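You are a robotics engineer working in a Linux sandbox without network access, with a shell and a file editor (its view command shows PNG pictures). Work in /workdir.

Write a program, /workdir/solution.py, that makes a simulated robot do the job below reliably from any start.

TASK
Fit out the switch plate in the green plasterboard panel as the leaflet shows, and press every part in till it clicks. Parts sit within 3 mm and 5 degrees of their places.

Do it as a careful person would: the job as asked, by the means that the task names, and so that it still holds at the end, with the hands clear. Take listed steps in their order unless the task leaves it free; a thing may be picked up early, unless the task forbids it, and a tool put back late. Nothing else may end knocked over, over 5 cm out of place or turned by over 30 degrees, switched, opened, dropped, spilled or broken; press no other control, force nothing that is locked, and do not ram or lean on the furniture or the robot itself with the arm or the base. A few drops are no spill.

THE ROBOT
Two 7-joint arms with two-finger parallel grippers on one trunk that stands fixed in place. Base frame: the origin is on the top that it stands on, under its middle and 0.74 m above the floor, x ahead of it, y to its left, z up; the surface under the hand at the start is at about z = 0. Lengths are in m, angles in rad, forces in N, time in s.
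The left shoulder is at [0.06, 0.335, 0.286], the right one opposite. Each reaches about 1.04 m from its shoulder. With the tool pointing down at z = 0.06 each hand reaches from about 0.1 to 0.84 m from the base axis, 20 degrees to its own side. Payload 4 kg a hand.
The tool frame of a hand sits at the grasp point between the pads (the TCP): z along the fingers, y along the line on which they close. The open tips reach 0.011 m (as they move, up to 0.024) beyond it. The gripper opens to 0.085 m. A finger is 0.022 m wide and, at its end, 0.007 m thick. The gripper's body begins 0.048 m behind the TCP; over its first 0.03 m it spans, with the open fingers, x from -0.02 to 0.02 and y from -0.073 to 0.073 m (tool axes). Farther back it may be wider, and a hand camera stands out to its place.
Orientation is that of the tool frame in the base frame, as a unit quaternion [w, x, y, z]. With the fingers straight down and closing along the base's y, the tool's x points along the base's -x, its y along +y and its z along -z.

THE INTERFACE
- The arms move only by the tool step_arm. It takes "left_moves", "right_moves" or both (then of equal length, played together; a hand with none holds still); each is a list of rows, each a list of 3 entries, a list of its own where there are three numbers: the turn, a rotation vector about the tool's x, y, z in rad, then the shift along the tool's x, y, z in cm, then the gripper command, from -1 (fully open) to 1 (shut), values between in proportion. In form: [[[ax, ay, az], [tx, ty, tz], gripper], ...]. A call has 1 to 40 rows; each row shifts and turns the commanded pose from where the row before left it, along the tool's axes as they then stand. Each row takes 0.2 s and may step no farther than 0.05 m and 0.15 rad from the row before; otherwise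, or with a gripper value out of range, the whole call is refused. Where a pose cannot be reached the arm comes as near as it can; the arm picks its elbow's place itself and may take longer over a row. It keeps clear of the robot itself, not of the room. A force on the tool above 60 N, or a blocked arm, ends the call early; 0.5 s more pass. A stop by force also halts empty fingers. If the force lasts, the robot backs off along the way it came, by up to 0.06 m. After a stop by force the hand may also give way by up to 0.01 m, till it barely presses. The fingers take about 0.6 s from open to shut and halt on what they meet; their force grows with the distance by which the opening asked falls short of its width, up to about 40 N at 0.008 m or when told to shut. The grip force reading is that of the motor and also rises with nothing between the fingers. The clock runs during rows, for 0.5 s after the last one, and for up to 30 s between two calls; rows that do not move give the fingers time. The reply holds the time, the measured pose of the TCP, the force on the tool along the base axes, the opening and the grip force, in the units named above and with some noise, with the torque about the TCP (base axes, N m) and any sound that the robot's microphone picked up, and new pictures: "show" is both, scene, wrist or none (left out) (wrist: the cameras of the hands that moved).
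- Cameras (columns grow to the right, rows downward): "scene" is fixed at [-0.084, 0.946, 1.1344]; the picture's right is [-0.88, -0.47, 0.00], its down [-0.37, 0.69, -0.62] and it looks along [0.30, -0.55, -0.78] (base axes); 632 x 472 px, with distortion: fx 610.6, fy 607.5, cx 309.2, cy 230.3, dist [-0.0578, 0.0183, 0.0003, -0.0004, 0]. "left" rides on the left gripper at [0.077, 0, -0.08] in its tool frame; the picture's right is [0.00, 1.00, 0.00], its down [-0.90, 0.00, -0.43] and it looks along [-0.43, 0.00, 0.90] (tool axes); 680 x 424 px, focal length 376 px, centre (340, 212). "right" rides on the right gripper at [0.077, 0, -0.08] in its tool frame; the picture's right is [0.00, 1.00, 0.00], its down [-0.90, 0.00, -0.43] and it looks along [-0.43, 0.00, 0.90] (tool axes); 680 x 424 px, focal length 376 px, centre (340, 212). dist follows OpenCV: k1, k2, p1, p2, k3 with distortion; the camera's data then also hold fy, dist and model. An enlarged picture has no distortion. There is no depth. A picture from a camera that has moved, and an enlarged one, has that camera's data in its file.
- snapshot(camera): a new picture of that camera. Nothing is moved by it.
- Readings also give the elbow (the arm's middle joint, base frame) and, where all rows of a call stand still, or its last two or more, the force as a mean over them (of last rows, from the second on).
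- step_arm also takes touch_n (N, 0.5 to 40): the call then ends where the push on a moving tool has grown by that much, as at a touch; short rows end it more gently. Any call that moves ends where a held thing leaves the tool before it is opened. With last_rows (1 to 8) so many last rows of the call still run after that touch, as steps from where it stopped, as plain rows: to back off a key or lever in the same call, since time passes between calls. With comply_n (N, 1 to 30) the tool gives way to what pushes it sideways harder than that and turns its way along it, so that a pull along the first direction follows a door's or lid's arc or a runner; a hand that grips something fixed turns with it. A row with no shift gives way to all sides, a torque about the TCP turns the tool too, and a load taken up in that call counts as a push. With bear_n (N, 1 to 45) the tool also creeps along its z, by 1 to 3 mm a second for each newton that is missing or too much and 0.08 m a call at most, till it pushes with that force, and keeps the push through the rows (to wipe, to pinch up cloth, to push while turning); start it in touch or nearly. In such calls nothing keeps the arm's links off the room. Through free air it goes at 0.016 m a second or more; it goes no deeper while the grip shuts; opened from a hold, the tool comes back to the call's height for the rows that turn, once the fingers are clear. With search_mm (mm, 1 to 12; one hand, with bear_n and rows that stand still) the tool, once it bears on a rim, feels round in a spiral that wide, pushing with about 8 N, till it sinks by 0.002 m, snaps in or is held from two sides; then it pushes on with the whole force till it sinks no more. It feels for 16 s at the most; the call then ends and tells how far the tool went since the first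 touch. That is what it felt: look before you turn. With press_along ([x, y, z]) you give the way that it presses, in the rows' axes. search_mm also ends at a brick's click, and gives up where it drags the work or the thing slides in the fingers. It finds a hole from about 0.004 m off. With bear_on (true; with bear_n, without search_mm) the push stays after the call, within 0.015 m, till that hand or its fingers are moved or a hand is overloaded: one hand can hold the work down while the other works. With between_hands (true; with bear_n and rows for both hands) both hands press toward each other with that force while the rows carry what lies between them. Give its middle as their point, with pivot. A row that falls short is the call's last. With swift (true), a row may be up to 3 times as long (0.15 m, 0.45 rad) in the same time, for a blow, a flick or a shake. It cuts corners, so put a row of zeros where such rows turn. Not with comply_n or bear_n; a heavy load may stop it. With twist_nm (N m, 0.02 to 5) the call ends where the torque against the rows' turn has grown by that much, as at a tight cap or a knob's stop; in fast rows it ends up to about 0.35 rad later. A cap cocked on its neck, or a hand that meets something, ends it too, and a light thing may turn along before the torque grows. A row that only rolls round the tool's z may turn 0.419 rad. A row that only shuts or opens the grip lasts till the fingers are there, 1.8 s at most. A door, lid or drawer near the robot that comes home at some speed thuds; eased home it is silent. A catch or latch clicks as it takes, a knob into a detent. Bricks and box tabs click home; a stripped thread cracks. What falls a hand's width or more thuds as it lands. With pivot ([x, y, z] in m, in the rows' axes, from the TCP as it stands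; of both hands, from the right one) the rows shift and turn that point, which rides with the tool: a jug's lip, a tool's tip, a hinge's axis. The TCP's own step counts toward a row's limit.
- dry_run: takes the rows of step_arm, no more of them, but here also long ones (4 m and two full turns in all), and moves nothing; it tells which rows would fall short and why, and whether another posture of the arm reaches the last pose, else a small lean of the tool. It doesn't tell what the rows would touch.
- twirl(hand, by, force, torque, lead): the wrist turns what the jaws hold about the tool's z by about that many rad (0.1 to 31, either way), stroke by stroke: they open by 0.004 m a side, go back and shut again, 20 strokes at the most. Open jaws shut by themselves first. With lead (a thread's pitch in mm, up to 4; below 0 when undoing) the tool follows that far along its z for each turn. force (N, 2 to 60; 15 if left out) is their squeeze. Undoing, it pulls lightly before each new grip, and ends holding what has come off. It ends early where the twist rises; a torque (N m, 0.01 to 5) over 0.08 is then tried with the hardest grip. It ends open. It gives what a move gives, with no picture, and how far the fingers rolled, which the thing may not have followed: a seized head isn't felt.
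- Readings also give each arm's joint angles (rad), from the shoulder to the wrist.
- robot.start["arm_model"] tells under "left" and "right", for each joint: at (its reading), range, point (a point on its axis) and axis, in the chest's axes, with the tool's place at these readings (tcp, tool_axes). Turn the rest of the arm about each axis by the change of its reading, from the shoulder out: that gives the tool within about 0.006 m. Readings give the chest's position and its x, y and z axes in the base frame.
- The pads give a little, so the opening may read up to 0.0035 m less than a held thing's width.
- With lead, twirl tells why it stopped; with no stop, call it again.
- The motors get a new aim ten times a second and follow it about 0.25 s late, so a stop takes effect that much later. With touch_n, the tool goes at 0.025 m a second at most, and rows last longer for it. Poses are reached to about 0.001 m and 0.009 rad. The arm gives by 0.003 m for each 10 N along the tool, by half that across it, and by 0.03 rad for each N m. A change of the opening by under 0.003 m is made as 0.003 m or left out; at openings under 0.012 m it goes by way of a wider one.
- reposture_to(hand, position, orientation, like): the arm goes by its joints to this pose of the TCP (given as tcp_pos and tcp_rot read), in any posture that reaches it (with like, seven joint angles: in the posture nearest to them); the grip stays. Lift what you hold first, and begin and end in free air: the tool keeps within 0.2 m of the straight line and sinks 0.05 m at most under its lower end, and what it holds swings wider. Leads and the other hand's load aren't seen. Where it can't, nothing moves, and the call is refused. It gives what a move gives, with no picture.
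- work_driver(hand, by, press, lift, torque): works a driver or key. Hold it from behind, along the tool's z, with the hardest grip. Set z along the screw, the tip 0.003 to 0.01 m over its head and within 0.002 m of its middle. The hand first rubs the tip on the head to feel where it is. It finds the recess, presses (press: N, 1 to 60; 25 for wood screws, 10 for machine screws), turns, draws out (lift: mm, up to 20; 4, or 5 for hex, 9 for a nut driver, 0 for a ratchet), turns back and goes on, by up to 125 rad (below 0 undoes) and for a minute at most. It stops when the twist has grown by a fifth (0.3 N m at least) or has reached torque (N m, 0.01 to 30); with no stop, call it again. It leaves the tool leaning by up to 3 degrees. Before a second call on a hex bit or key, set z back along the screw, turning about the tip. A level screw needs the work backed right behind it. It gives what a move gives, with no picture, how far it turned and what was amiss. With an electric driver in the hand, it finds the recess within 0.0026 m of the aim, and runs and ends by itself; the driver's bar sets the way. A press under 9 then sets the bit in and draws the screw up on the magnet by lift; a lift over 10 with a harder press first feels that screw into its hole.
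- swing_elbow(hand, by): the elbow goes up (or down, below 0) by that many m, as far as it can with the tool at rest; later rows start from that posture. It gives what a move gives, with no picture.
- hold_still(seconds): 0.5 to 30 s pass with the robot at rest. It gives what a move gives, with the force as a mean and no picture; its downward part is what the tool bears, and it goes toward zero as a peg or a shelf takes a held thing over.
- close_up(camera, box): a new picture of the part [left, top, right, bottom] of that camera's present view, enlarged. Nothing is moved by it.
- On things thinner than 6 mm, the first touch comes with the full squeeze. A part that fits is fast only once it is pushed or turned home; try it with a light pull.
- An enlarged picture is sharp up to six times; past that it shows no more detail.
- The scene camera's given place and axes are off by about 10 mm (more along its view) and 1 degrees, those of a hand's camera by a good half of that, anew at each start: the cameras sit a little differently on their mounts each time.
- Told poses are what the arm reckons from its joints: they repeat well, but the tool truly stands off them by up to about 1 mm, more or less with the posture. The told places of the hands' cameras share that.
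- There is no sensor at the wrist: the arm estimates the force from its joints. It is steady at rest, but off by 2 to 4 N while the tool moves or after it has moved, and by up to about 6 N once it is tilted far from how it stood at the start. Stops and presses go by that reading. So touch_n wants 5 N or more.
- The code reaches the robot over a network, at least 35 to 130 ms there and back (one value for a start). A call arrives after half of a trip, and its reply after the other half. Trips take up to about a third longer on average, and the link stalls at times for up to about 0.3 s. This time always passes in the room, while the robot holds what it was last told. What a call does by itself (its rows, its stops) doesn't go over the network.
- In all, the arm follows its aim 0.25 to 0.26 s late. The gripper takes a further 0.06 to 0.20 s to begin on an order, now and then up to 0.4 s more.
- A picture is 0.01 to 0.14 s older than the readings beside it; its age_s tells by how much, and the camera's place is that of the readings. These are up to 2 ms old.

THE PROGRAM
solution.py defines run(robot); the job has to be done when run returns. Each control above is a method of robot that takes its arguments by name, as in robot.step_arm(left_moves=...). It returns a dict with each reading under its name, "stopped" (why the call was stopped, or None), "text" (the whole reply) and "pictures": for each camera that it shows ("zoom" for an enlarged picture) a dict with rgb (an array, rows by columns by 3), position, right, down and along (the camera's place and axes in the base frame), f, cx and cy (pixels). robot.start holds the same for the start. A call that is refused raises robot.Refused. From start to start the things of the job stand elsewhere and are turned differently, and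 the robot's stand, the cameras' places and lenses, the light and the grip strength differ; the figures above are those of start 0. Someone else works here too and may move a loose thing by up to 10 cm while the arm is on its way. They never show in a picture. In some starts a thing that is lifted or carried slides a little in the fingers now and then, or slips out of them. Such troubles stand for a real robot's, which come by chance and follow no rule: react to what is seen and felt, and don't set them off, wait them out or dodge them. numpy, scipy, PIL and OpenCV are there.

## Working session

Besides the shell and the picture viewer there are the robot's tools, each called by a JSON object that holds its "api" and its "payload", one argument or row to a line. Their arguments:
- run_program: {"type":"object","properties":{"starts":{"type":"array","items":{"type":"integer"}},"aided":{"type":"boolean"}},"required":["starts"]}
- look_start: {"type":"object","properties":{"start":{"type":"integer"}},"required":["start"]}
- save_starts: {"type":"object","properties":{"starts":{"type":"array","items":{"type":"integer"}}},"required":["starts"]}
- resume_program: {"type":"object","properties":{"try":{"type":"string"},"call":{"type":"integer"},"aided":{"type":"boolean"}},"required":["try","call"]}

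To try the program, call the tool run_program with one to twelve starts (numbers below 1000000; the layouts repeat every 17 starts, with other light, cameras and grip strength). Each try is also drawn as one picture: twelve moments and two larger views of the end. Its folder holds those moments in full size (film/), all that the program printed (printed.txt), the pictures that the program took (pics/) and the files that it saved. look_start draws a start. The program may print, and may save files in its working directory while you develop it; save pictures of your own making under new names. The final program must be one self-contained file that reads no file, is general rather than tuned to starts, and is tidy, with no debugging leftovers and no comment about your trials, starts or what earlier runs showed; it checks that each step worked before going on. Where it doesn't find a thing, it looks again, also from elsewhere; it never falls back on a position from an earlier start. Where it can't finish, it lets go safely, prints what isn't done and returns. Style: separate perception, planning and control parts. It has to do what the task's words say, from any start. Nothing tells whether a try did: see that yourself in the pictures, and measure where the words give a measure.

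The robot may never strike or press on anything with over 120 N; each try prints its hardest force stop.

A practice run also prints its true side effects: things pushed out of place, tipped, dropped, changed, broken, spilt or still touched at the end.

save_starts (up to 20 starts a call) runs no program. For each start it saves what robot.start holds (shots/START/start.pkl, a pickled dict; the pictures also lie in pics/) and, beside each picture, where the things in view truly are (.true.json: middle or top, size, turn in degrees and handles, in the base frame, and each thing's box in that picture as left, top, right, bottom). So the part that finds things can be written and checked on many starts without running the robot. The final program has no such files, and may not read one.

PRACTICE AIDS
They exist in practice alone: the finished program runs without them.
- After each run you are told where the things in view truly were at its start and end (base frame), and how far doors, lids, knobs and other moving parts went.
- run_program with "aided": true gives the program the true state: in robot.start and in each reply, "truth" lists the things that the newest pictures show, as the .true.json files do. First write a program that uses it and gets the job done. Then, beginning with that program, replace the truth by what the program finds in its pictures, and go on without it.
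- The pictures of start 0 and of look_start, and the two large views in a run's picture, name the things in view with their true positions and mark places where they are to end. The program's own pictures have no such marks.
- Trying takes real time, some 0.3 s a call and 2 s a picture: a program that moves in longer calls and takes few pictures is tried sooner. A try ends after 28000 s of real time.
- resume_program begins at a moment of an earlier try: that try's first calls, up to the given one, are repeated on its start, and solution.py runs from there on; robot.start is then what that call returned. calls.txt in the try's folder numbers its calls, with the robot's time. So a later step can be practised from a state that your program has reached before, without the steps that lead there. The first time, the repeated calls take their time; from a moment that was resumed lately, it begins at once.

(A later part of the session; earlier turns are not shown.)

{"api": "resume_program", "payload": {
  "try": "007_start3",
  "call": 35
}}

```text
start 3: the program ran to its end; ended at 362 s after 173 calls; force stops 0; side effects: none; picture: runs/010_start3/film.png
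truly, at the start (base frame, m): plasterboard panel middle [0.385, -0.054, 0.03], turned -93.0 degrees; support frame middle [0.42, 0.345, 0.015], turned 0.0 degrees; socket module middle [0.284, 0.237, 0.03], turned 168.0 degrees; switch module middle [0.38, 0.272, 0.02], turned -45.0 degrees; rocker middle [0.316, -0.437, 0.014], turned -69.0 degrees; switch module middle [0.45, 0.163, 0.02], turned -72.0 degrees; rocker middle [0.235, -0.347, 0.009], turned 128.0 degrees; aerial module middle [0.473, 0.245, 0.02], turned 30.0 degrees; data module middle [0.541, 0.127, 0.014], turned -72.0 degrees; dimmer module middle [0.552, 0.266, 0.034], turned 110.0 degrees; round hole cover middle [0.385, -0.285, 0.014], turned -90.0 degrees; square hole cover middle [0.446, -0.337, 0.014], turned 82.0 degrees; dimmer cover middle [0.31, -0.347, 0.014], turned -159.0 degrees; front frame middle [0.515, -0.466, 0.014], turned -176.0 degrees; dimmer knob middle [0.486, -0.276, 0.017], turned -66.0 degrees; dust stopper middle [0.505, -0.347, 0.023], turned -90.0 degrees
truly, at the end (base frame, m): plasterboard panel middle [0.33, -0.006, 0.03], turned 1.0 degrees; support frame middle [0.33, -0.006, 0.06], turned -179.0 degrees; socket module middle [0.223, -0.008, 0.056], turned -179.0 degrees; switch module middle [0.38, 0.272, 0.02], turned -45.0 degrees; rocker middle [0.316, -0.437, 0.014], turned -69.0 degrees; switch module middle [0.333, 0.372, 0.02], turned 143.0 degrees; rocker middle [0.235, -0.347, 0.009], turned 128.0 degrees; aerial module middle [0.355, -0.008, 0.061], turned -174.0 degrees; data module middle [0.541, 0.127, 0.014], turned -72.0 degrees; dimmer module middle [0.436, -0.004, 0.061], turned -179.0 degrees; round hole cover middle [0.385, -0.285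, 0.014], turned -90.0 degrees; square hole cover middle [0.446, -0.337, 0.014], turned 82.0 degrees; dimmer cover middle [0.31, -0.347, 0.014], turned -159.0 degrees; front frame middle [0.515, -0.466, 0.014], turned -176.0 degrees; dimmer knob middle [0.486, -0.276, 0.017], turned -66.0 degrees; dust stopper middle [0.505, -0.347, 0.023], turned -90.0 degrees
  2.27   0.49 -40.83] yaw -0.39 zax [-0.99  0.67] 1.000 [-3.8, 6.5, 38.6]
     45 p[  2.67   0.84 -40.93] yaw -0.39 zax [-1.23  0.58] 1.000 [-4.7, 6.4, 46.5]
  unloaded p[  1.59   1.31 -40.5 ] yaw 0.18 zax [-0.26 -0.05] 1.000
SHORT 0.009729850975220534 [0.131, 1.323, -1.632, 1.696, -1.812, -1.62, 2.929]
   SOUND heard thud
SHORT 0.004624127584414689 [0.056, 1.009, -1.491, 1.616, -2.117, -1.478, 0.517]
switch p[391.35  -4.94  64.71] yaw -93.10 zax [2.12 4.33] 0.996 0.11
rel p[-48.65   3.01   0.64] yaw -0.41 zax [-4.43  1.92] 0.996
grip 301.3 [0.4448, 0.1812, 0.0364] [0.18, 0.576, 0.787, -0.13] F [0.0, 0.9, -1.3] M [-0.17, 0.07, -0.06] o 0.0444 48.0 {}
inhand p[-0.61 -0.53 -1.45] yaw 0.00 zax [0.02 0.2 ] 1.000 0.66
SHORT 0.03068500094947857 [-1.236, 2.196, -2.316, 2.128, -1.817, -1.632, 3.061]
inhand p[0.18 0.21 0.56] yaw -0.03 zax [-0.01 -0.13] 1.000 0.67
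SHORT 0.06366379047773728 [-1.237, 2.197, -2.316, 2.133, -1.812, -1.628, 3.067]
SHORT 0.07570476749650788 [-1.225, 2.199, -2.33, 2.14, -1.806, -1.644, 3.053]
  touch p[-28.93   7.9   64.6 ] yaw 13.56 zax [ -2.95 -24.02] 0.906 [-1.8, 1.6, -2.5]
switch p[420.23 349.64  30.83] yaw 110.37 zax [0.91 0.82] 1.000 0.02
grip 327.0 [0.4202, 0.3496, 0.055] [0.012, 0.823, -0.569, -0.002] F [0.5, -0.8, 0.8] M [0.22, 0.17, 0.02] o 0.0 38.1 {}
inhand p[-0.25 -0.47  0.16] yaw 0.12 zax [ 0.06 -0.05] 1.000 0.05
inhand p[ 0.1  -0.2  -1.73] yaw 1.22 zax [-0.23 -2.88] 0.999 0.36
target p[-0.09  0.1   0.04] yaw -0.09 zax [-0.  0.] 1.000 0.06
  touch p[-0.37 -0.33  4.55] yaw -0.01 zax [-0.03 -0.41] 1.000 [-0.2, -0.5, 0.6]
     3 p[-0.27 -0.33  4.55] yaw -0.01 zax [-0.03 -0.41] 1.000 [-0.3, -0.3, 2.5]
     6 p[-0.27 -0.33  4.45] yaw -0.01 zax [-0.03 -0.41] 1.000 [-0.9, 0.6, 6.2]
     10 p[-0.31 -0.29  4.44] yaw -0.01 zax [ 0.05 -0.49] 1.000 [-1.6, 1.6, 10.0]
     15 p[-0.31 -0.29  4.44] yaw -0.01 zax [ 0.05 -0.49] 1.000 [-2.3, 2.5, 13.9]
     20 p[-0.24 -0.26  4.35] yaw -0.17 zax [-0.12 -0.33] 1.000 [-2.9, 4.0, 19.6]
     25 p[-0.24 -0.26  4.35] yaw -0.17 zax [-0.12 -0.33] 1.000 [-3.9, 5.3, 25.3]
     30 p[-0.28 -0.33  4.35] yaw -0.17 zax [-0.04 -0.41] 1.000 [-4.5, 6.1, 29.1]
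     38 p[-0.24 -0.32  4.24] yaw -0.17 zax [-0.11 -0.65] 1.000 [-4.3, 8.2, 38.2]
     45 p[-0.24 -0.32  4.24] yaw -0.17 zax [-0.11 -0.65] 1.000 [-5.6, 9.9, 45.8]
  unloaded p[-0.37 -0.48  4.56] yaw -0.01 zax [-0.04 -0.08] 1.000
switch p[390.94 -29.29  56.58] yaw -92.36 zax [ 2.32 -0.03] 0.999 0.12
rel p[-24.22   3.6   -7.53] yaw 0.42 zax [-0.09  2.32] 0.999
```

```bash
cd /workdir; R=$(ls -d runs/* | tail -1); cut -c1-170 $R/printed.txt ; ls $R/*_d.png
```

```text
support p[385.57 -52.99  64.33] yaw -92.74 zax [-0.   -0.02] 1.000 0.8
grip 77.9 [0.2837, 0.2381, 0.0646] [-0.002, 0.995, -0.104, -0.002] F [1.1, 0.8, 1.0] M [-0.16, 0.29, 0.02] o 0.0444 47.6 {}
inhand p[ 0.36  0.29 -0.96] yaw -0.03 zax [-0.4   0.22] 1.000 0.9
inhand p[ 0.03  0.12 -0.15] yaw -0.32 zax [-0.23 -0.22] 1.000 0.81
target p[-0.13  0.1  -0.5 ] yaw 0.09 zax [-0. -0.] 1.000 0.8
  touch p[0.65 0.39 3.03] yaw -0.29 zax [-0.14 -0.63] 1.000 [-0.5, 0.4, -0.6]
     3 p[0.47 0.53 1.73] yaw -0.29 zax [-0.38 -0.56] 1.000 [-1.5, -1.6, 2.4]
     6 p[0.52 0.58 1.73] yaw -0.29 zax [-0.46 -0.64] 1.000 [-2.0, -1.1, 4.7]
     10 p[0.47 0.63 1.63] yaw -0.29 zax [-0.38 -0.56] 1.000 [-2.9, -0.3, 9.0]
     15 p[0.53 0.68 1.53] yaw -0.46 zax [-0.3  -0.64] 1.000 [-3.8, 0.6, 13.3]
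   SOUND heard snap
     20 p[0.65 0.09 0.43] yaw -0.45 zax [-0.3  -0.48] 1.000 [-6.3, 1.5, 20.4]
  unloaded p[0.65 0.09 0.43] yaw -0.45 zax [-0.3  -0.48] 1.000
socket p[390.1   53.92  60.26] yaw -92.80 zax [ 2.24 -1.46] 0.999 0.65
rel p[-106.88   -0.51   -3.59] yaw -0.15 zax [1.35 2.3 ] 0.999
grip 114.8 [0.5523, 0.2666, 0.0574] [-0.002, 0.818, -0.576, 0.0] F [0.1, 1.0, 0.2] M [-0.16, 0.04, 0.01] o 0.0444 47.6 {}
inhand p[-0.07  0.3  -1.35] yaw 0.14 zax [-0.41  0.3 ] 1.000 0.62
inhand p[ 0.15 -0.01  0.16] yaw -0.12 zax [-0.13  0.06] 1.000 0.71
target p[-0.11 -0.16  0.13] yaw 0.07 zax [-0. -0.] 1.000 0.6
  touch p[-0.1   0.31  4.26] yaw -0.08 zax [ 0.03 -0.19] 1.000 [-0.1, 0.6, 0.8]
     3 p[-0.1   0.31  4.16] yaw -0.15 zax [ 0.03 -0.19] 1.000 [0.0, 1.0, 2.7]
     6 p[-0.07  0.37  3.95] yaw -0.15 zax [-0.05 -0.11] 1.000 [-0.5, 2.2, 6.0]
     10 p[-0.06  0.3   3.85] yaw -0.15 zax [-0.05  0.05] 1.000 [-0.9, 3.4, 9.1]
     15 p[-0.03  0.37  3.75] yaw -0.15 zax [-0.13  0.13] 1.000 [-1.6, 5.0, 14.1]
     20 p[0.   0.34 3.75] yaw -0.15 zax [-0.22  0.21] 1.000 [-2.7, 6.9, 19.0]
     25 p[0.   0.34 3.75] yaw -0.15 zax [-0.22  0.21] 1.000 [-3.7, 8.7, 23.8]
     30 p[0.2  0.45 3.65] yaw -0.15 zax [-0.22  0.21] 1.000 [-4.9, 11.1, 30.1]
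     38 p[0.19 0.55 3.65] yaw -0.15 zax [-0.22  0.21] 1.000 [-7.9, 14.1, 38.5]
     45 p[0.22 0.58 3.65] yaw -0.15 zax [-0.3   0.13] 1.000 [-8.7, 14.7, 44.3]
  unloaded p[-0.1   0.37  4.56] yaw -0.32 zax [ 0.04 -0.35] 1.000
dimmer p[ 380.67 -159.19   61.75] yaw -92.96 zax [ 0.78 -2.75] 0.999 0.64
rel p[ 1.0655e+02 -5.0000e-02 -2.1900e+00] yaw -0.38 zax [2.71 0.9 ] 0.999
grip 161.1 [0.4597, 0.2381, 0.0358] [0.214, -0.255, 0.941, 0.059] F [1.2, -0.1, 0.8] M [0.01, 0.25, 0.0] o 0.0444 47.6 {}
inhand p[-1.01 -0.56 -2.97] yaw 0.24 zax [-0.1   0.94] 1.000 0.73
inhand p[0.48 0.1  0.73] yaw -0.04 zax [ 1.02 -0.24] 1.000 0.71
  touch p[-0.41 -0.13 -1.69] yaw 0.10 zax [-0.28  0.01] 1.000 [-1.4, 2.6, -0.3]
aerial p[419.59 351.29  33.15] yaw 111.26 zax [0.44 0.21] 1.000 0.72
grip 188.4 [0.4199, 0.3508, 0.0573] [0.002, 0.826, -0.564, -0.002] F [0.2, 0.6, 0.4] M [-0.01, 0.14, 0.08] o 0.0444 47.6 {}
inhand p[-0.54  0.25 -0.72] yaw 0.09 zax [-0.83 -0.02] 1.000 0.71
stopped stopped in row 2 (left hand): the held thing left the tool; the comman
inhand p[-0.67 -0.36 -1.86] yaw 0.48 zax [ 0.06 -0.38] 1.000 0.18
target p[0.39 0.01 0.05] yaw -0.07 zax [ 0. -0.] 1.000 0.6
  touch p[-0.19 -1.29 32.12] yaw 0.48 zax [ 0.2 -0.7] 1.000 [-1.0, -0.1, 0.1]
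     3 p[ 0.06 -0.7  31.81] yaw 0.39 zax [ 0.04 -0.87] 1.000 [-1.3, -0.6, 3.4]
     6 p[ 1.000e-02 -9.400e-01  3.141e+01] yaw 0.32 zax [-0.04 -0.79] 1.000 [-2.9, 0.0, 6.4]
     10 p[ 1.000e-02 -9.400e-01  3.131e+01] yaw 0.32 zax [-0.04 -0.79] 1.000 [-3.8, 1.2, 10.1]
     15 p[ 0.3  -1.25 30.91] yaw 0.31 zax [-0.2  -0.95] 1.000 [-5.5, 3.2, 15.2]
     20 p[ 1.44 -2.17 30.31] yaw 0.15 zax [-0.21 -0.79] 1.000 [-7.0, 3.3, 19.4]
     25 p[ 1.48 -2.16 30.21] yaw 0.23 zax [-0.28 -1.04] 1.000 [-7.8, 4.5, 24.7]
     30 p[ 1.45 -2.16 30.2 ] yaw 0.23 zax [-0.44 -1.04] 1.000 [-8.8, 6.2, 30.0]
     38 p[ 1.56 -2.18 30.1 ] yaw 0.23 zax [-0.44 -1.2 ] 1.000 [-10.7, 8.9, 38.9]
     45 p[ 1.56 -2.18 30.1 ] yaw 0.23 zax [-0.44 -1.2 ] 1.000 [-11.8, 10.6, 44.3]
  unloaded p[-0.71 -1.64 31.42] yaw 0.32 zax [ 0.28 -0.62] 1.000
aerial p[384.1  -77.44  62.92] yaw -93.77 zax [ 0.14 13.61] 0.971 0.28
rel p[24.34 -0.28 -1.07] yaw -1.11 zax [-13.62  -0.49] 0.971
SHORT 0.053459928685446106 [-1.108, 1.035, -1.501, 2.536, -1.497, -0.747, -0.761]
grip 228.6 [0.3682, 0.2867, 0.0898] [0.206, 0.378, 0.899, -0.081] F [-1.6, 0.1, -0.7] M [-0.06, -0.04, -0.08] o 0.0 37.7 {}
inhand p[-0.42 -0.17  1.35] yaw 0.56 zax [-0.34  0.06] 1.000 0.18
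SHORT 0.01636171278054447 [-1.314, 2.201, -2.299, 2.147, -1.84, -1.632, 3.063]
inhand p[-0.56  0.2   0.53] yaw 1.61 zax [ 0.43 -0.83] 1.000 0.07
SHORT 0.058242032925933385 [-1.314, 2.199, -2.299, 2.147, -1.84, -1.632, 3.061]
SHORT 0.07112924491320406 [-1.312, 2.196, -2.297, 2.155, -1.833, -1.628, 3.06]
  touch p[-9.95 12.39 64.49] yaw 17.68 zax [ -1.43 -25.2 ] 0.898 [-1.8, 2.9, -1.1]
switch p[419.9  350.03  33.06] yaw 111.52 zax [ 0.3  -1.95] 0.999 0.02
grip 254.8 [0.4205, 0.3496, 0.0571] [-0.013, 0.827, -0.561, -0.011] F [-0.9, 0.1, 0.0] M [-0.03, 0.1, 0.05] o 0.0 37.9 {}
inhand p[ 0.25  0.04 -0.26] yaw -0.18 zax [ 0.04 -0.08] 1.000 0.04
inhand p[-1.32  0.37 -3.27] yaw 0.44 zax [-0.49  1.32] 1.000 0.31
target p[0.23 0.57 0.06] yaw -0.03 zax [ 0. -0.] 1.000 0.71
  touch p[ 0.07 -0.74 -3.91] yaw 0.18 zax [-0.26  0.11] 1.000 [-1.0, 0.0, 1.2]
     3 p[ 0.17 -0.66 -6.1 ] yaw 0.10 zax [-0.25 -0.05] 1.000 [-0.8, 0.2, 1.9]
     6 p[  0.06  -0.36 -11.7 ] yaw 0.10 zax [-0.25 -0.05] 1.000 [-1.3, 0.2, 1.1]
     10 p[  0.55  -0.04 -30.  ] yaw 0.10 zax [-0.25 -0.05] 1.000 [-1.2, -0.3, -0.4]
     15 p[  1.65   0.39 -40.31] yaw -0.07 zax [-0.5   0.19] 1.000 [-0.3, 0.1, 15.0]
     20 p[  1.69   0.26 -40.41] yaw -0.15 zax [-0.58  0.27] 1.000 [-0.9, 1.3, 19.1]
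     25 p[  2.     0.43 -40.52] yaw -0.23 zax [-0.83  0.35] 1.000 [-3.2, 2.7, 24.9]
     30 p[  2.13   0.6  -40.72] yaw -0.23 zax [-0.91  0.43] 1.000 [-2.5, 4.4, 30.7]
     38 p[  2.27   0.49 -40.83] yaw -0.39 zax [-0.99  0.67] 1.000 [-3.8, 6.5, 38.6]
     45 p[  2.67   0.84 -40.93] yaw -0.39 zax [-1.23  0.58] 1.000 [-4.7, 6.4, 46.5]
  unloaded p[  1.59   1.31 -40.5 ] yaw 0.18 zax [-0.26 -0.05] 1.000
SHORT 0.009729850975220534 [0.131, 1.323, -1.632, 1.696, -1.812, -1.62, 2.929]
   SOUND heard thud
SHORT 0.004624127584414689 [0.056, 1.009, -1.491, 1.616, -2.117, -1.478, 0.517]
switch p[391.35  -4.94  64.71] yaw -93.10 zax [2.12 4.33] 0.996 0.11
rel p[-48.65   3.01   0.64] yaw -0.41 zax [-4.43  1.92] 0.996
grip 301.3 [0.4448, 0.1812, 0.0364] [0.18, 0.576, 0.787, -0.13] F [0.0, 0.9, -1.3] M [-0.17, 0.07, -0.06] o 0.0444 48.0 {}
inhand p[-0.61 -0.53 -1.45] yaw 0.00 zax [0.02 0.2 ] 1.000 0.66
SHORT 0.03068500094947857 [-1.236, 2.196, -2.316, 2.128, -1.817, -1.632, 3.061]
inhand p[0.18 0.21 0.56] yaw -0.03 zax [-0.01 -0.13] 1.000 0.67
SHORT 0.06366379047773728 [-1.237, 2.197, -2.316, 2.133, -1.812, -1.628, 3.067]
SHORT 0.07570476749650788 [-1.225, 2.199, -2.33, 2.14, -1.806, -1.644, 3.053]
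  touch p[-28.93   7.9   64.6 ] yaw 13.56 zax [ -2.95 -24.02] 0.906 [-1.8, 1.6, -2.5]
switch p[420.23 349.64  30.83] yaw 110.37 zax [0.91 0.82] 1.000 0.02
grip 327.0 [0.4202, 0.3496, 0.055] [0.012, 0.823, -0.569, -0.002] F [0.5, -0.8, 0.8] M [0.22, 0.17, 0.02] o 0.0 38.1 {}
inhand p[-0.25 -0.47  0.16] yaw 0.12 zax [ 0.06 -0.05] 1.000 0.05
inhand p[ 0.1  -0.2  -1.73] yaw 1.22 zax [-0.23 -2.88] 0.999 0.36
target p[-0.09  0.1   0.04] yaw -0.09 zax [-0.  0.] 1.000 0.06
  touch p[-0.37 -0.33  4.55] yaw -0.01 zax [-0.03 -0.41] 1.000 [-0.2, -0.5, 0.6]
     3 p[-0.27 -0.33  4.55] yaw -0.01 zax [-0.03 -0.41] 1.000 [-0.3, -0.3, 2.5]
     6 p[-0.27 -0.33  4.45] yaw -0.01 zax [-0.03 -0.41] 1.000 [-0.9, 0.6, 6.2]
     10 p[-0.31 -0.29  4.44] yaw -0.01 zax [ 0.05 -0.49] 1.000 [-1.6, 1.6, 10.0]
     15 p[-0.31 -0.29  4.44] yaw -0.01 zax [ 0.05 -0.49] 1.000 [-2.3, 2.5, 13.9]
     20 p[-0.24 -0.26  4.35] yaw -0.17 zax [-0.12 -0.33] 1.000 [-2.9, 4.0, 19.6]
     25 p[-0.24 -0.26  4.35] yaw -0.17 zax [-0.12 -0.33] 1.000 [-3.9, 5.3, 25.3]
     30 p[-0.28 -0.33  4.35] yaw -0.17 zax [-0.04 -0.41] 1.000 [-4.5, 6.1, 29.1]
     38 p[-0.24 -0.32  4.24] yaw -0.17 zax [-0.11 -0.65] 1.000 [-4.3, 8.2, 38.2]
     45 p[-0.24 -0.32  4.24] yaw -0.17 zax [-0.11 -0.65] 1.000 [-5.6, 9.9, 45.8]
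  unloaded p[-0.37 -0.48  4.56] yaw -0.01 zax [-0.04 -0.08] 1.000
switch p[390.94 -29.29  56.58] yaw -92.36 zax [ 2.32 -0.03] 0.999 0.12
rel p[-24.22   3.6   -7.53] yaw 0.42 zax [-0.09  2.32] 0.999
runs/010_start3/01_support_d.png
runs/010_start3/02_held_d.png
runs/010_start3/03_held_d.png
runs/010_start3/04_tgt_d.png
runs/010_start3/06_socket_d.png
runs/010_start3/07_held_d.png
runs/010_start3/08_held_d.png
runs/010_start3/09_tgt_d.png
runs/010_start3/11_dimmer_d.png
runs/010_start3/12_held_d.png
runs/010_start3/13_held_d.png
runs/010_start3/15_aerial_d.png
runs/010_start3/16_held_d.png
runs/010_start3/17_held_d.png
runs/010_start3/18_tgt_d.png
runs/010_start3/20_aerial_d.png
runs/010_start3/21_held_d.png
runs/010_start3/22_held_d.png
runs/010_start3/24_switch_d.png
runs/010_start3/25_held_d.png
runs/010_start3/26_held_d.png
runs/010_start3/27_tgt_d.png
runs/010_start3/29_switch_d.png
runs/010_start3/30_held_d.png
runs/010_start3/31_held_d.png
runs/010_start3/33_switch_d.png
runs/010_start3/34_held_d.png
runs/010_start3/35_held_d.png
runs/010_start3/36_tgt_d.png
runs/010_start3/38_switch_d.png
```

```bash
cd /workdir && ls -la && cat lib1.py && cat vis.py
```

```text
total 88
drwxr-xr-x  8 agent agent 4096 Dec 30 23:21 .
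drwxr-xr-x 22 root  root  4096 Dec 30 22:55 ..
drwxr-xr-x  2 agent agent 4096 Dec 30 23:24 __pycache__
-rw-r--r--  1 agent agent  293 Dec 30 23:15 delta3.pkl
-rw-r--r--  1 agent agent 5116 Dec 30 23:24 exp.py
-rw-r--r--  1 agent agent 1980 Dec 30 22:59 lib0.py
-rw-r--r--  1 agent agent 4139 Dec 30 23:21 lib1.py
-rw-r--r--  1 agent agent  706 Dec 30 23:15 m1.py
-rw-r--r--  1 agent agent 1019 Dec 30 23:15 m2.py
-rw-r--r--  1 agent agent 3771 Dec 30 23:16 m3.py
-rw-r--r--  1 agent agent  893 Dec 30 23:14 mont.py
drwxr-xr-x  2 agent agent 4096 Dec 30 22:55 pics
drwxr-xr-x 11 agent agent 4096 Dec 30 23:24 runs
drwxr-xr-x 19 agent agent 4096 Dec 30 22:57 shots
-rw-r--r--  1 agent agent  929 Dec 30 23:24 solution.py
drwxr-xr-x  3 agent agent 4096 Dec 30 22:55 start0
drwxr-xr-x  2 agent agent 4096 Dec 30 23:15 v
-rw-r--r--  1 agent agent 9252 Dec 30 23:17 vis.py
import numpy as np, cv2, pickle, time
from scipy.spatial.transform import Rotation as Rot
def quat2R(q): return Rot.from_quat([q[1],q[2],q[3],q[0]]).as_matrix()
def expm(v): return Rot.from_rotvec(v).as_matrix()
def logm(R): return Rot.from_matrix(R).as_rotvec()
def Rz(a): return expm([0,0,a])
def Ry(a): return expm([0,a,0])
def Rx(a): return expm([a,0,0])
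def wrap(a): return (a+np.pi)%(2*np.pi)-np.pi
FLIP=np.diag([1.,-1,-1])
def tool(h,lean=0.): return Rz(h)@FLIP@Ry(lean)   # lean>0: fingers point toward camera side
def swing_twist(R):
    z=R[:,2]; ax=np.cross([0,0,-1],z); s=np.linalg.norm(ax)
    sw=ax/s*np.arctan2(s,-z[2]) if s>1e-9 else np.zeros(3)
    Q=expm(-sw)@R
    return sw,np.arctan2(Q[1,0],Q[0,0])
CAM_P=np.array([0.077,0,-0.08]); CAM_A=np.array([-0.43,0,0.9028]);CAM_A/=np.linalg.norm(CAM_A)
def lookat(P,R,dist): return np.array(P)-R@CAM_A*dist-R@CAM_P
def proj(pic,P):
    d=np.atleast_2d(P)-pic['position']; z=d@pic['along']
    return np.stack([pic['cx']+pic['f']*(d@pic['right'])/z,pic['cy']+pic['f']*(d@pic['down'])/z],-1)
def g_of(w): return float(np.clip(1-2*w/0.0852,-1,1))
OPEN=[0,.0088,.0172,.0252,.0344,.0424,.0512,.0592,.0684,.0764,.0852]
TIP=[.0238,.0243,.0242,.0239,.0232,.0223,.0208,.0191,.0168,.0142,.0108]
def tip(w): return float(np.interp(w,OPEN,TIP))
class Bot:
    def __init__(s,robot):
        s.r=robot; s.last=robot.start; s.g={h:(-1 if robot.start[h+'_opening']>0.08 else 1) for h in ('left','right')}; s.truth=robot.start.get('truth')
    def pose(s,h): return np.array(s.last[h+'_tcp_pos']),quat2R(s.last[h+'_tcp_rot'])
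    def az(s,h,p,R):
        w=p-R[:,2]*0.31
        return np.arctan2(w[1]-(0.335 if h=='left' else -0.335),w[0]-0.06)
    def rows(s,h,wps,step=0.04,ang=0.13):
        p,R=s.pose(h); out=[]
        sw,hd=swing_twist(R); j7=s.last[h+'_joint angles'][6]*(-1 if h=='left' else 1)
        psi=j7+wrap(hd-s.az(h,p,R)-j7)
        for (p1,R1) in wps:
            p1=np.array(p1,float); sw1,hd1=swing_twist(R1)
            psi1=wrap(hd1-s.az(h,p1,R1)); dh=psi1-psi+wrap(s.az(h,p1,R1)-s.az(h,p,R))
            if abs(wrap(dh))<0.2: psi1+=wrap(dh)-dh; dh=wrap(dh)
            n=max(1,int(np.ceil(max(np.linalg.norm(p1-p)/step,(abs(dh)+np.linalg.norm(sw1-sw))/ang))))
            d=(p1-p)/n
            for i in range(1,n+1):
                Rn=expm(sw+(sw1-sw)*i/n)@tool(hd+dh*i/n)
                out.append([logm(R.T@Rn).tolist(),(100*R.T@d).tolist(),s.g[h]]); R=Rn
            p=p1; sw=sw1; hd=hd1; psi=psi1
        return out
    def call(s,h,rows,**kw):
        s.last=s.r.step_arm(**{h+'_moves':rows},**kw)
        for k in s.last:
            if 'sound' in k or 'heard' in k: print('   SOUND',k,s.last[k])
        return s.last
    def go(s,h,*wps,step=0.04,**kw):
        rows=s.rows(h,wps,step)
        if 'touch_n' not in kw: rows.append([[0,0,0],[0,0,0],s.g[h]])
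        while rows:
            s.call(h,rows[:40],**kw); rows=rows[40:]
            if s.last['stopped']: print('stopped',s.last['stopped'][:70]) if 'as much as was asked' not in s.last['stopped'] else 0; break
        e=np.linalg.norm(s.pose(h)[0]-wps[-1][0])
        if e>0.003 and not s.last['stopped']: print('SHORT',e,s.last[h+'_joint angles'])
        return s.last
    def grip(s,h,g,**kw):
        s.g[h]=g
        return s.call(h,[[[0,0,0],[0,0,0],g]],**kw)
    def shot(s,h,name,P=None,size=None,zoom=None):
        if P is None: r=s.r.snapshot(camera=h); pic=r['pictures'][h]
        else:
            p,R=s.pose(h); d=R.T@(np.array(P)-p)-CAM_P
            z=d@CAM_A; u=340+375.7*d[1]/z; v=212+375.7*(d@np.array([-CAM_A[2],0,CAM_A[0]]))/z
            hh=min(211,max(36,375.7*size/2/z)); hw=hh*680/424
            u=np.clip(u,hw,680-hw); v=np.clip(v,hh,424-hh)
            r=s.r.close_up(camera=h,box=[int(u-hw),int(v-hh),int(u+hw),int(v+hh)]); pic=r['pictures']['zoom']
        pic=dict(pic); pic['reading']={k:v for k,v in s.last.items() if k not in('pictures','text')}; pic['hand']=h; pic['truth']=r.get('truth')
        cv2.imwrite(name+'.png',pic['rgb'][:,:,::-1]); pickle.dump(pic,open(name+'.pkl','wb'))
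        return pic
def truth(l,name): return [t for t in l if t['name']==name]
import numpy as np, cv2, pickle, glob
from scipy.spatial.transform import Rotation as Rot
from scipy.optimize import least_squares
MM=1e-3
def expm(v): return Rot.from_rotvec(v).as_matrix()
def logm(R): return Rot.from_matrix(R).as_rotvec()
def pose(R=np.eye(3),p=(0,0,0)):
    T=np.eye(4); T[:3,:3]=R; T[:3,3]=p; return T
def inv(T): return pose(T[:3,:3].T,-T[:3,:3].T@T[:3,3])
def xf(T,P): return np.asarray(P)@T[:3,:3].T+T[:3,3]
def unit(v): return v/np.maximum(np.linalg.norm(v,axis=-1,keepdims=True),1e-12)
def nudge(T,d): return T@pose(expm(d[:3]),d[3:6])
def rect(w,l,x=0,y=0): return np.array([[-w,-l],[w,-l],[w,l],[-w,l]])/2+[x,y]
def disc(d,x=0,y=0,n=40):
    a=np.arange(n)*2*np.pi/n; return np.c_[np.cos(a),np.sin(a)]*d/2*(1+1.6/n**2*2)+[x,y]
class Shape:
    def __init__(s,spacing=1.5):
        s.spacing=spacing; s.solids=[]; s.rows=[]
    def edge(s,a,b,n1,n2,r,limb=False,trim=0.8,tag=0):
        L=np.linalg.norm(b-a); trim=min(trim,L/2); n=max(1,int((L-2*trim)/s.spacing)); t=(b-a)/L
        for k in range(n):
            p=a+t*(trim+(L-2*trim)*(k+.5)/n)
            s.rows.append(np.r_[p*MM,t,n1,n2,r*MM,limb,tag])
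    def solid(s,outline,z0,z1):
        d=unit(np.roll(outline,-1,0)-outline); n=np.c_[d[:,1],-d[:,0],0*d[:,0]]
        N=np.vstack([n,[0,0,1],[0,0,-1]]); off=np.r_[(n[:,:2]*outline).sum(1),z1,-z0]
        V=np.vstack([np.c_[outline,np.full(len(outline),z)] for z in (z0,z1)])
        s.solids.append((N,off*MM,V*MM)); return s
    def rim(s,outline,z,up=1,side=1,r=0.,tag=0):
        nz=np.array([0,0,up*1.])
        for a,b in zip(outline,np.roll(outline,-1,0)):
            d=unit(b-a); n=np.array([d[1],-d[0],0])*side if side else nz
            s.edge(np.r_[a,z],np.r_[b,z],nz,n,r,trim=0.8 if len(outline)<=4 else 0,tag=tag)
        return s
    def prism(s,outline,z0,z1,r=0.4,tag=0):
        s.solid(outline,z0,z1); s.rim(outline,z1,1,1,r,tag); s.rim(outline,z0,-1,1,r,tag)
        n=s.solids[-1][0][:-2]; round_=len(outline)>4
        for k,a in enumerate(outline):
            s.edge(np.r_[a,z0],np.r_[a,z1],n[k-1],n[k],0 if round_ else r,limb=round_,tag=tag)
        return s
    def done(s):
        A=np.array(s.rows); s.P,s.T,s.N1,s.N2=A[:,0:3],A[:,3:6],A[:,6:9],A[:,9:12]; s.r=A[:,12]; s.limb=A[:,13]>0; s.tag=A[:,14]
        return s
def blocked(solids,P,eye):
    D=eye-P; hit=np.zeros(len(P),bool)
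    for N,off,_ in solids:
        num=off-P@N.T; den=D@N.T
        den=np.where(np.abs(den)<1e-12,1e-12,den); t=num/den
        lo=np.maximum(np.where(den<0,t,-np.inf).max(1),0); hi=np.minimum(np.where(den>0,t,np.inf).min(1),1)
        hit|=lo<hi
    return hit
_a=np.array([-0.43,0,0.9028]);_a/=np.linalg.norm(_a)
MOUNT=pose(np.c_[[0,1,0],[-_a[2],0,_a[0]],_a],[0.077,0,-0.08])
class View:
    def __init__(s,pic,delta=np.zeros(6)):
        s.rgb=pic['rgb']; s.img=cv2.GaussianBlur(pic['rgb'].astype(np.float32),(0,0),0.7)
        R=np.c_[pic['right'],pic['down'],pic['along']]; U,_,Vt=np.linalg.svd(R)
        s.told=pose(U@Vt,pic['position']); s.f=pic['f']; s.c=np.array([pic['cx'],pic['cy']])-OFF
        s.tool=s.told@inv(MOUNT); s.set(delta); s.opening=pic['reading'][pic['hand']+'_opening'] if 'reading' in pic else 0.085
    def set(s,delta): s.cam=nudge(s.told,delta)
    def project(s,P):
        Q=xf(inv(s.cam),P); return Q[...,:2]/np.maximum(Q[...,2:],1e-3)*s.f+s.c
    def ray(s,uv):
        return np.r_[(np.array(uv)-s.c)/s.f,1]@s.cam[:3,:3].T
    def at_z(s,uv,z):
        d=s.ray(uv); return s.cam[:3,3]+d*(z-s.cam[2,3])/d[2]
OFF=0.5
OPEN=[0,.0088,.0172,.0252,.0344,.0424,.0512,.0592,.0684,.0764,.0852]
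TIP=[.0238,.0243,.0242,.0239,.0232,.0223,.0208,.0191,.0168,.0142,.0108]
def finger_solids(w,m=1.0):
    t=np.interp(w,OPEN,TIP)/MM; w=w/MM; s=Shape()
    for sg in (-1,1):
        s.solid(rect(22+2*m,7.5+2*m,0,sg*(w/2+3.75)),t-39,t+m)
        s.solid(rect(24+2*m,16+2*m,0,sg*(w/2+8)),t-60,t-9)
        s.solid(rect(32,60,0,sg*(w/2+30)),t-70,t-32)
    return s.solids
def edge_points(shape,T,view,others=(),fingers=True):
    """visible edge points in the shape frame, their silhouette flag"""
    eye=xf(inv(T),view.cam[:3,3]); d=unit(eye-shape.P)
    f1=(shape.N1*d).sum(1); f2=(shape.N2*d).sum(1)
    sil=(f1>0)!=(f2>0)
    ok=((f1>0.0)|(f2>0.0))&(sil|~shape.limb)
    mid=unit(shape.N1+shape.N2)
    out=unit(np.cross(shape.T,d)); out*=np.sign((out*mid).sum(1,keepdims=True)+1e-9)
    P=shape.P+shape.r[:,None]*(np.where(sil[:,None],out,mid)-shape.N1-shape.N2)
    i=np.flatnonzero(ok)
    uv=view.project(xf(T,P[i])); h,w=view.img.shape[:2]
    i=i[(uv>3).all(1)&(uv[:,0]<w-4)&(uv[:,1]<h-4)]
    i=i[~blocked(shape.solids,shape.P[i]+0.2*MM*mid[i],eye)]
    W=xf(T,P[i]+0.3*MM*mid[i]); keep=np.ones(len(i),bool)
    occ=list(others)+([(finger_solids(view.opening),view.tool)] if fingers else [])
    for solids,To in occ:
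        keep&=~blocked(solids,xf(inv(To),W),xf(inv(To),view.cam[:3,3]))
    i=i[keep]
    return i,P[i],sil[i]
def profiles(view,uv,n,reach,step=1.0):
    s=np.arange(-reach,reach+1)*step; t=np.c_[-n[:,1],n[:,0]]
    acc=0
    for k in (-2,0,2):
        m=(uv[:,None]+s[None,:,None]*n[:,None]+k*step*t[:,None]).astype(np.float32)
        acc=acc+cv2.remap(view.img,m[...,0],m[...,1],cv2.INTER_LINEAR,borderMode=cv2.BORDER_REPLICATE)
    return acc/3
def match(shape,T,view,sigma,others=(),fingers=True):
    i,P,sil=edge_points(shape,T,view,others,fingers)
    if len(i)==0: return None
    W=xf(T,P); uv=view.project(W); t=unit(view.project(W+1e-4*shape.T[i]@T[:3,:3].T)-uv); n=np.c_[-t[:,1],t[:,0]]
    depth=xf(inv(view.cam),W)[:,2]; sg=np.maximum(sigma*view.f/depth,1.0)
    reach=int(np.ceil(3*np.median(sg)))+2
    prof=profiles(view,uv,n,reach)
    g=np.linalg.norm(prof[:,2:]-prof[:,:-2],axis=2)/2
    a,b,c=g[:,:-2],g[:,1:-1],g[:,2:]
    peak=(b>a)&(b>=c); pos=np.arange(-reach+2,reach-1)+0.5*(a-c)/np.minimum(a-2*b+c,-1e-6)*peak
    st=b**2/(b**2+6.0**2)
    sc=peak*st*np.exp(-0.5*(pos/sg[:,None])**2)
    k=sc.argmax(1); r=np.arange(len(i))
    return dict(i=i,P=P,sil=sil,uv=uv,n=n,off=pos[r,k],w=sc[r,k],st=st[r,k],sg=sg,scale=depth/view.f)
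def draw(shape,T,view,im=None,col=(0,255,0),others=(),fingers=True):
    im=view.rgb[:,:,::-1].copy() if im is None else im
    i,P,sil=edge_points(shape,T,view,others,fingers)
    for u in view.project(xf(T,P)): cv2.circle(im,(int(round(u[0]*16)),int(round(u[1]*16))),14,col,-1,cv2.LINE_AA,4)
    return im
def load(f,delta=np.zeros(6)): return View(pickle.load(open(f,'rb')),delta)
def joint_fit(make,dims,T,views,sigmas,free_delta=False,delta=np.zeros(6),per_view=0.0,verbose=True,fingers=True):
    """offline: dims (dict), pose, optional hand-eye, optional per-view shift"""
    keys=list(dims); x=np.r_[np.zeros(6),delta,[dims[k]*MM for k in keys],np.zeros(3*len(views))]
    nk=len(keys); T0=T
    def unpack(x):
        for j,v in enumerate(views):
            v.set(x[6:12]); v.cam[:3,3]+=x[12+nk+3*j:15+nk+3*j]
        return nudge(T0,x[:6])
    for sg in sigmas:
        D=dict(zip(keys,x[12:12+nk]/MM)); sh=make(**D); T=unpack(x)
        dP=[]
        for k in keys:
            s2=make(**{**D,k:D[k]+1e-4})
            dP.append((s2.P-sh.P)/1e-7 if s2.P.shape==sh.P.shape else (sh.P-make(**{**D,k:D[k]-1e-4}).P)/1e-7)
        ms=[match(sh,T,v,sg,fingers=fingers) for v in views]; x0=x.copy()
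        def res(x):
            T=unpack(x); out=[]
            for v,m in zip(views,ms):
                if m is None: continue
                P=m['P']+sum(d[m['i']]*(x[12+j]-x0[12+j]) for j,d in enumerate(dP))
                e=((v.project(xf(T,P))-m['uv'])*m['n']).sum(1)-m['off']
                out.append(e*np.sqrt(m['w'])/m['sg'])
            out.append((x[6:12]-delta)*(1 if free_delta else 1e6)); out.append((x[12:12+nk]-x0[12:12+nk])*300)
            out.append(x[12+nk:]/(per_view or 1e-7))
            return np.concatenate(out)
        r=res(x); J=np.stack([(res(x+1e-6*e)-r)/1e-6 for e in np.eye(len(x))],1)
        x=x-np.linalg.solve(J.T@J+1e-3*np.eye(len(x)),J.T@r)
    T=unpack(x); D=dict(zip(keys,x[12:12+nk]/MM))
    if verbose:
        print({k:round(float(v),2) for k,v in D.items()},'p',np.round(T[:3,3]/MM,2),'rv',np.round(np.degrees(logm(T[:3,:3])),2),'w',np.round([m['w'].mean() for m in ms if m],2))
        if free_delta: print('delta',np.round(np.degrees(x[6:9]),3),np.round(x[9:12]/MM,2))
        if per_view: print('shifts',np.round(x[12+nk:].reshape(-1,3)/MM,2).tolist())
    return D,T,x[6:12]
def fit(shape,T,views,sigmas,prior=None,others=(),fingers=True):
    T0=T; prior=np.array([1,1,1,.05,.05,.05]) if prior is None else np.array(prior)
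    for sg in sigmas:
        H=np.diag(1/prior**2); D=inv(T0)@T; g=-np.r_[logm(D[:3,:3]),D[:3,3]]/prior**2; ws=[]
        for v in views:
            m=match(shape,T,v,sg,others,fingers)
            if m is None: continue
            a=np.c_[m['n'],-(m['n']*(m['uv']-v.c)/v.f).sum(1)]@v.cam[:3,:3].T@T[:3,:3]
            J=np.c_[np.cross(m['P'],a),a]/(m['scale']*m['sg'])[:,None]; w=m['w']*0.25
            H+=(J.T*w)@J; g+=(J.T*w)@(m['off']/m['sg']); ws.append(m['w'])
        T=nudge(T,np.linalg.solve(H,g))
    return T,(np.concatenate(ws).mean() if ws else 0)
def show(T): 
    return f'p{np.round(T[:3,3]/MM,2)} yaw {np.degrees(np.arctan2(T[1,0],T[0,0])):.2f} zax {np.round(np.degrees(T[:2,2]),2)} {T[2,2]:.3f}'
```

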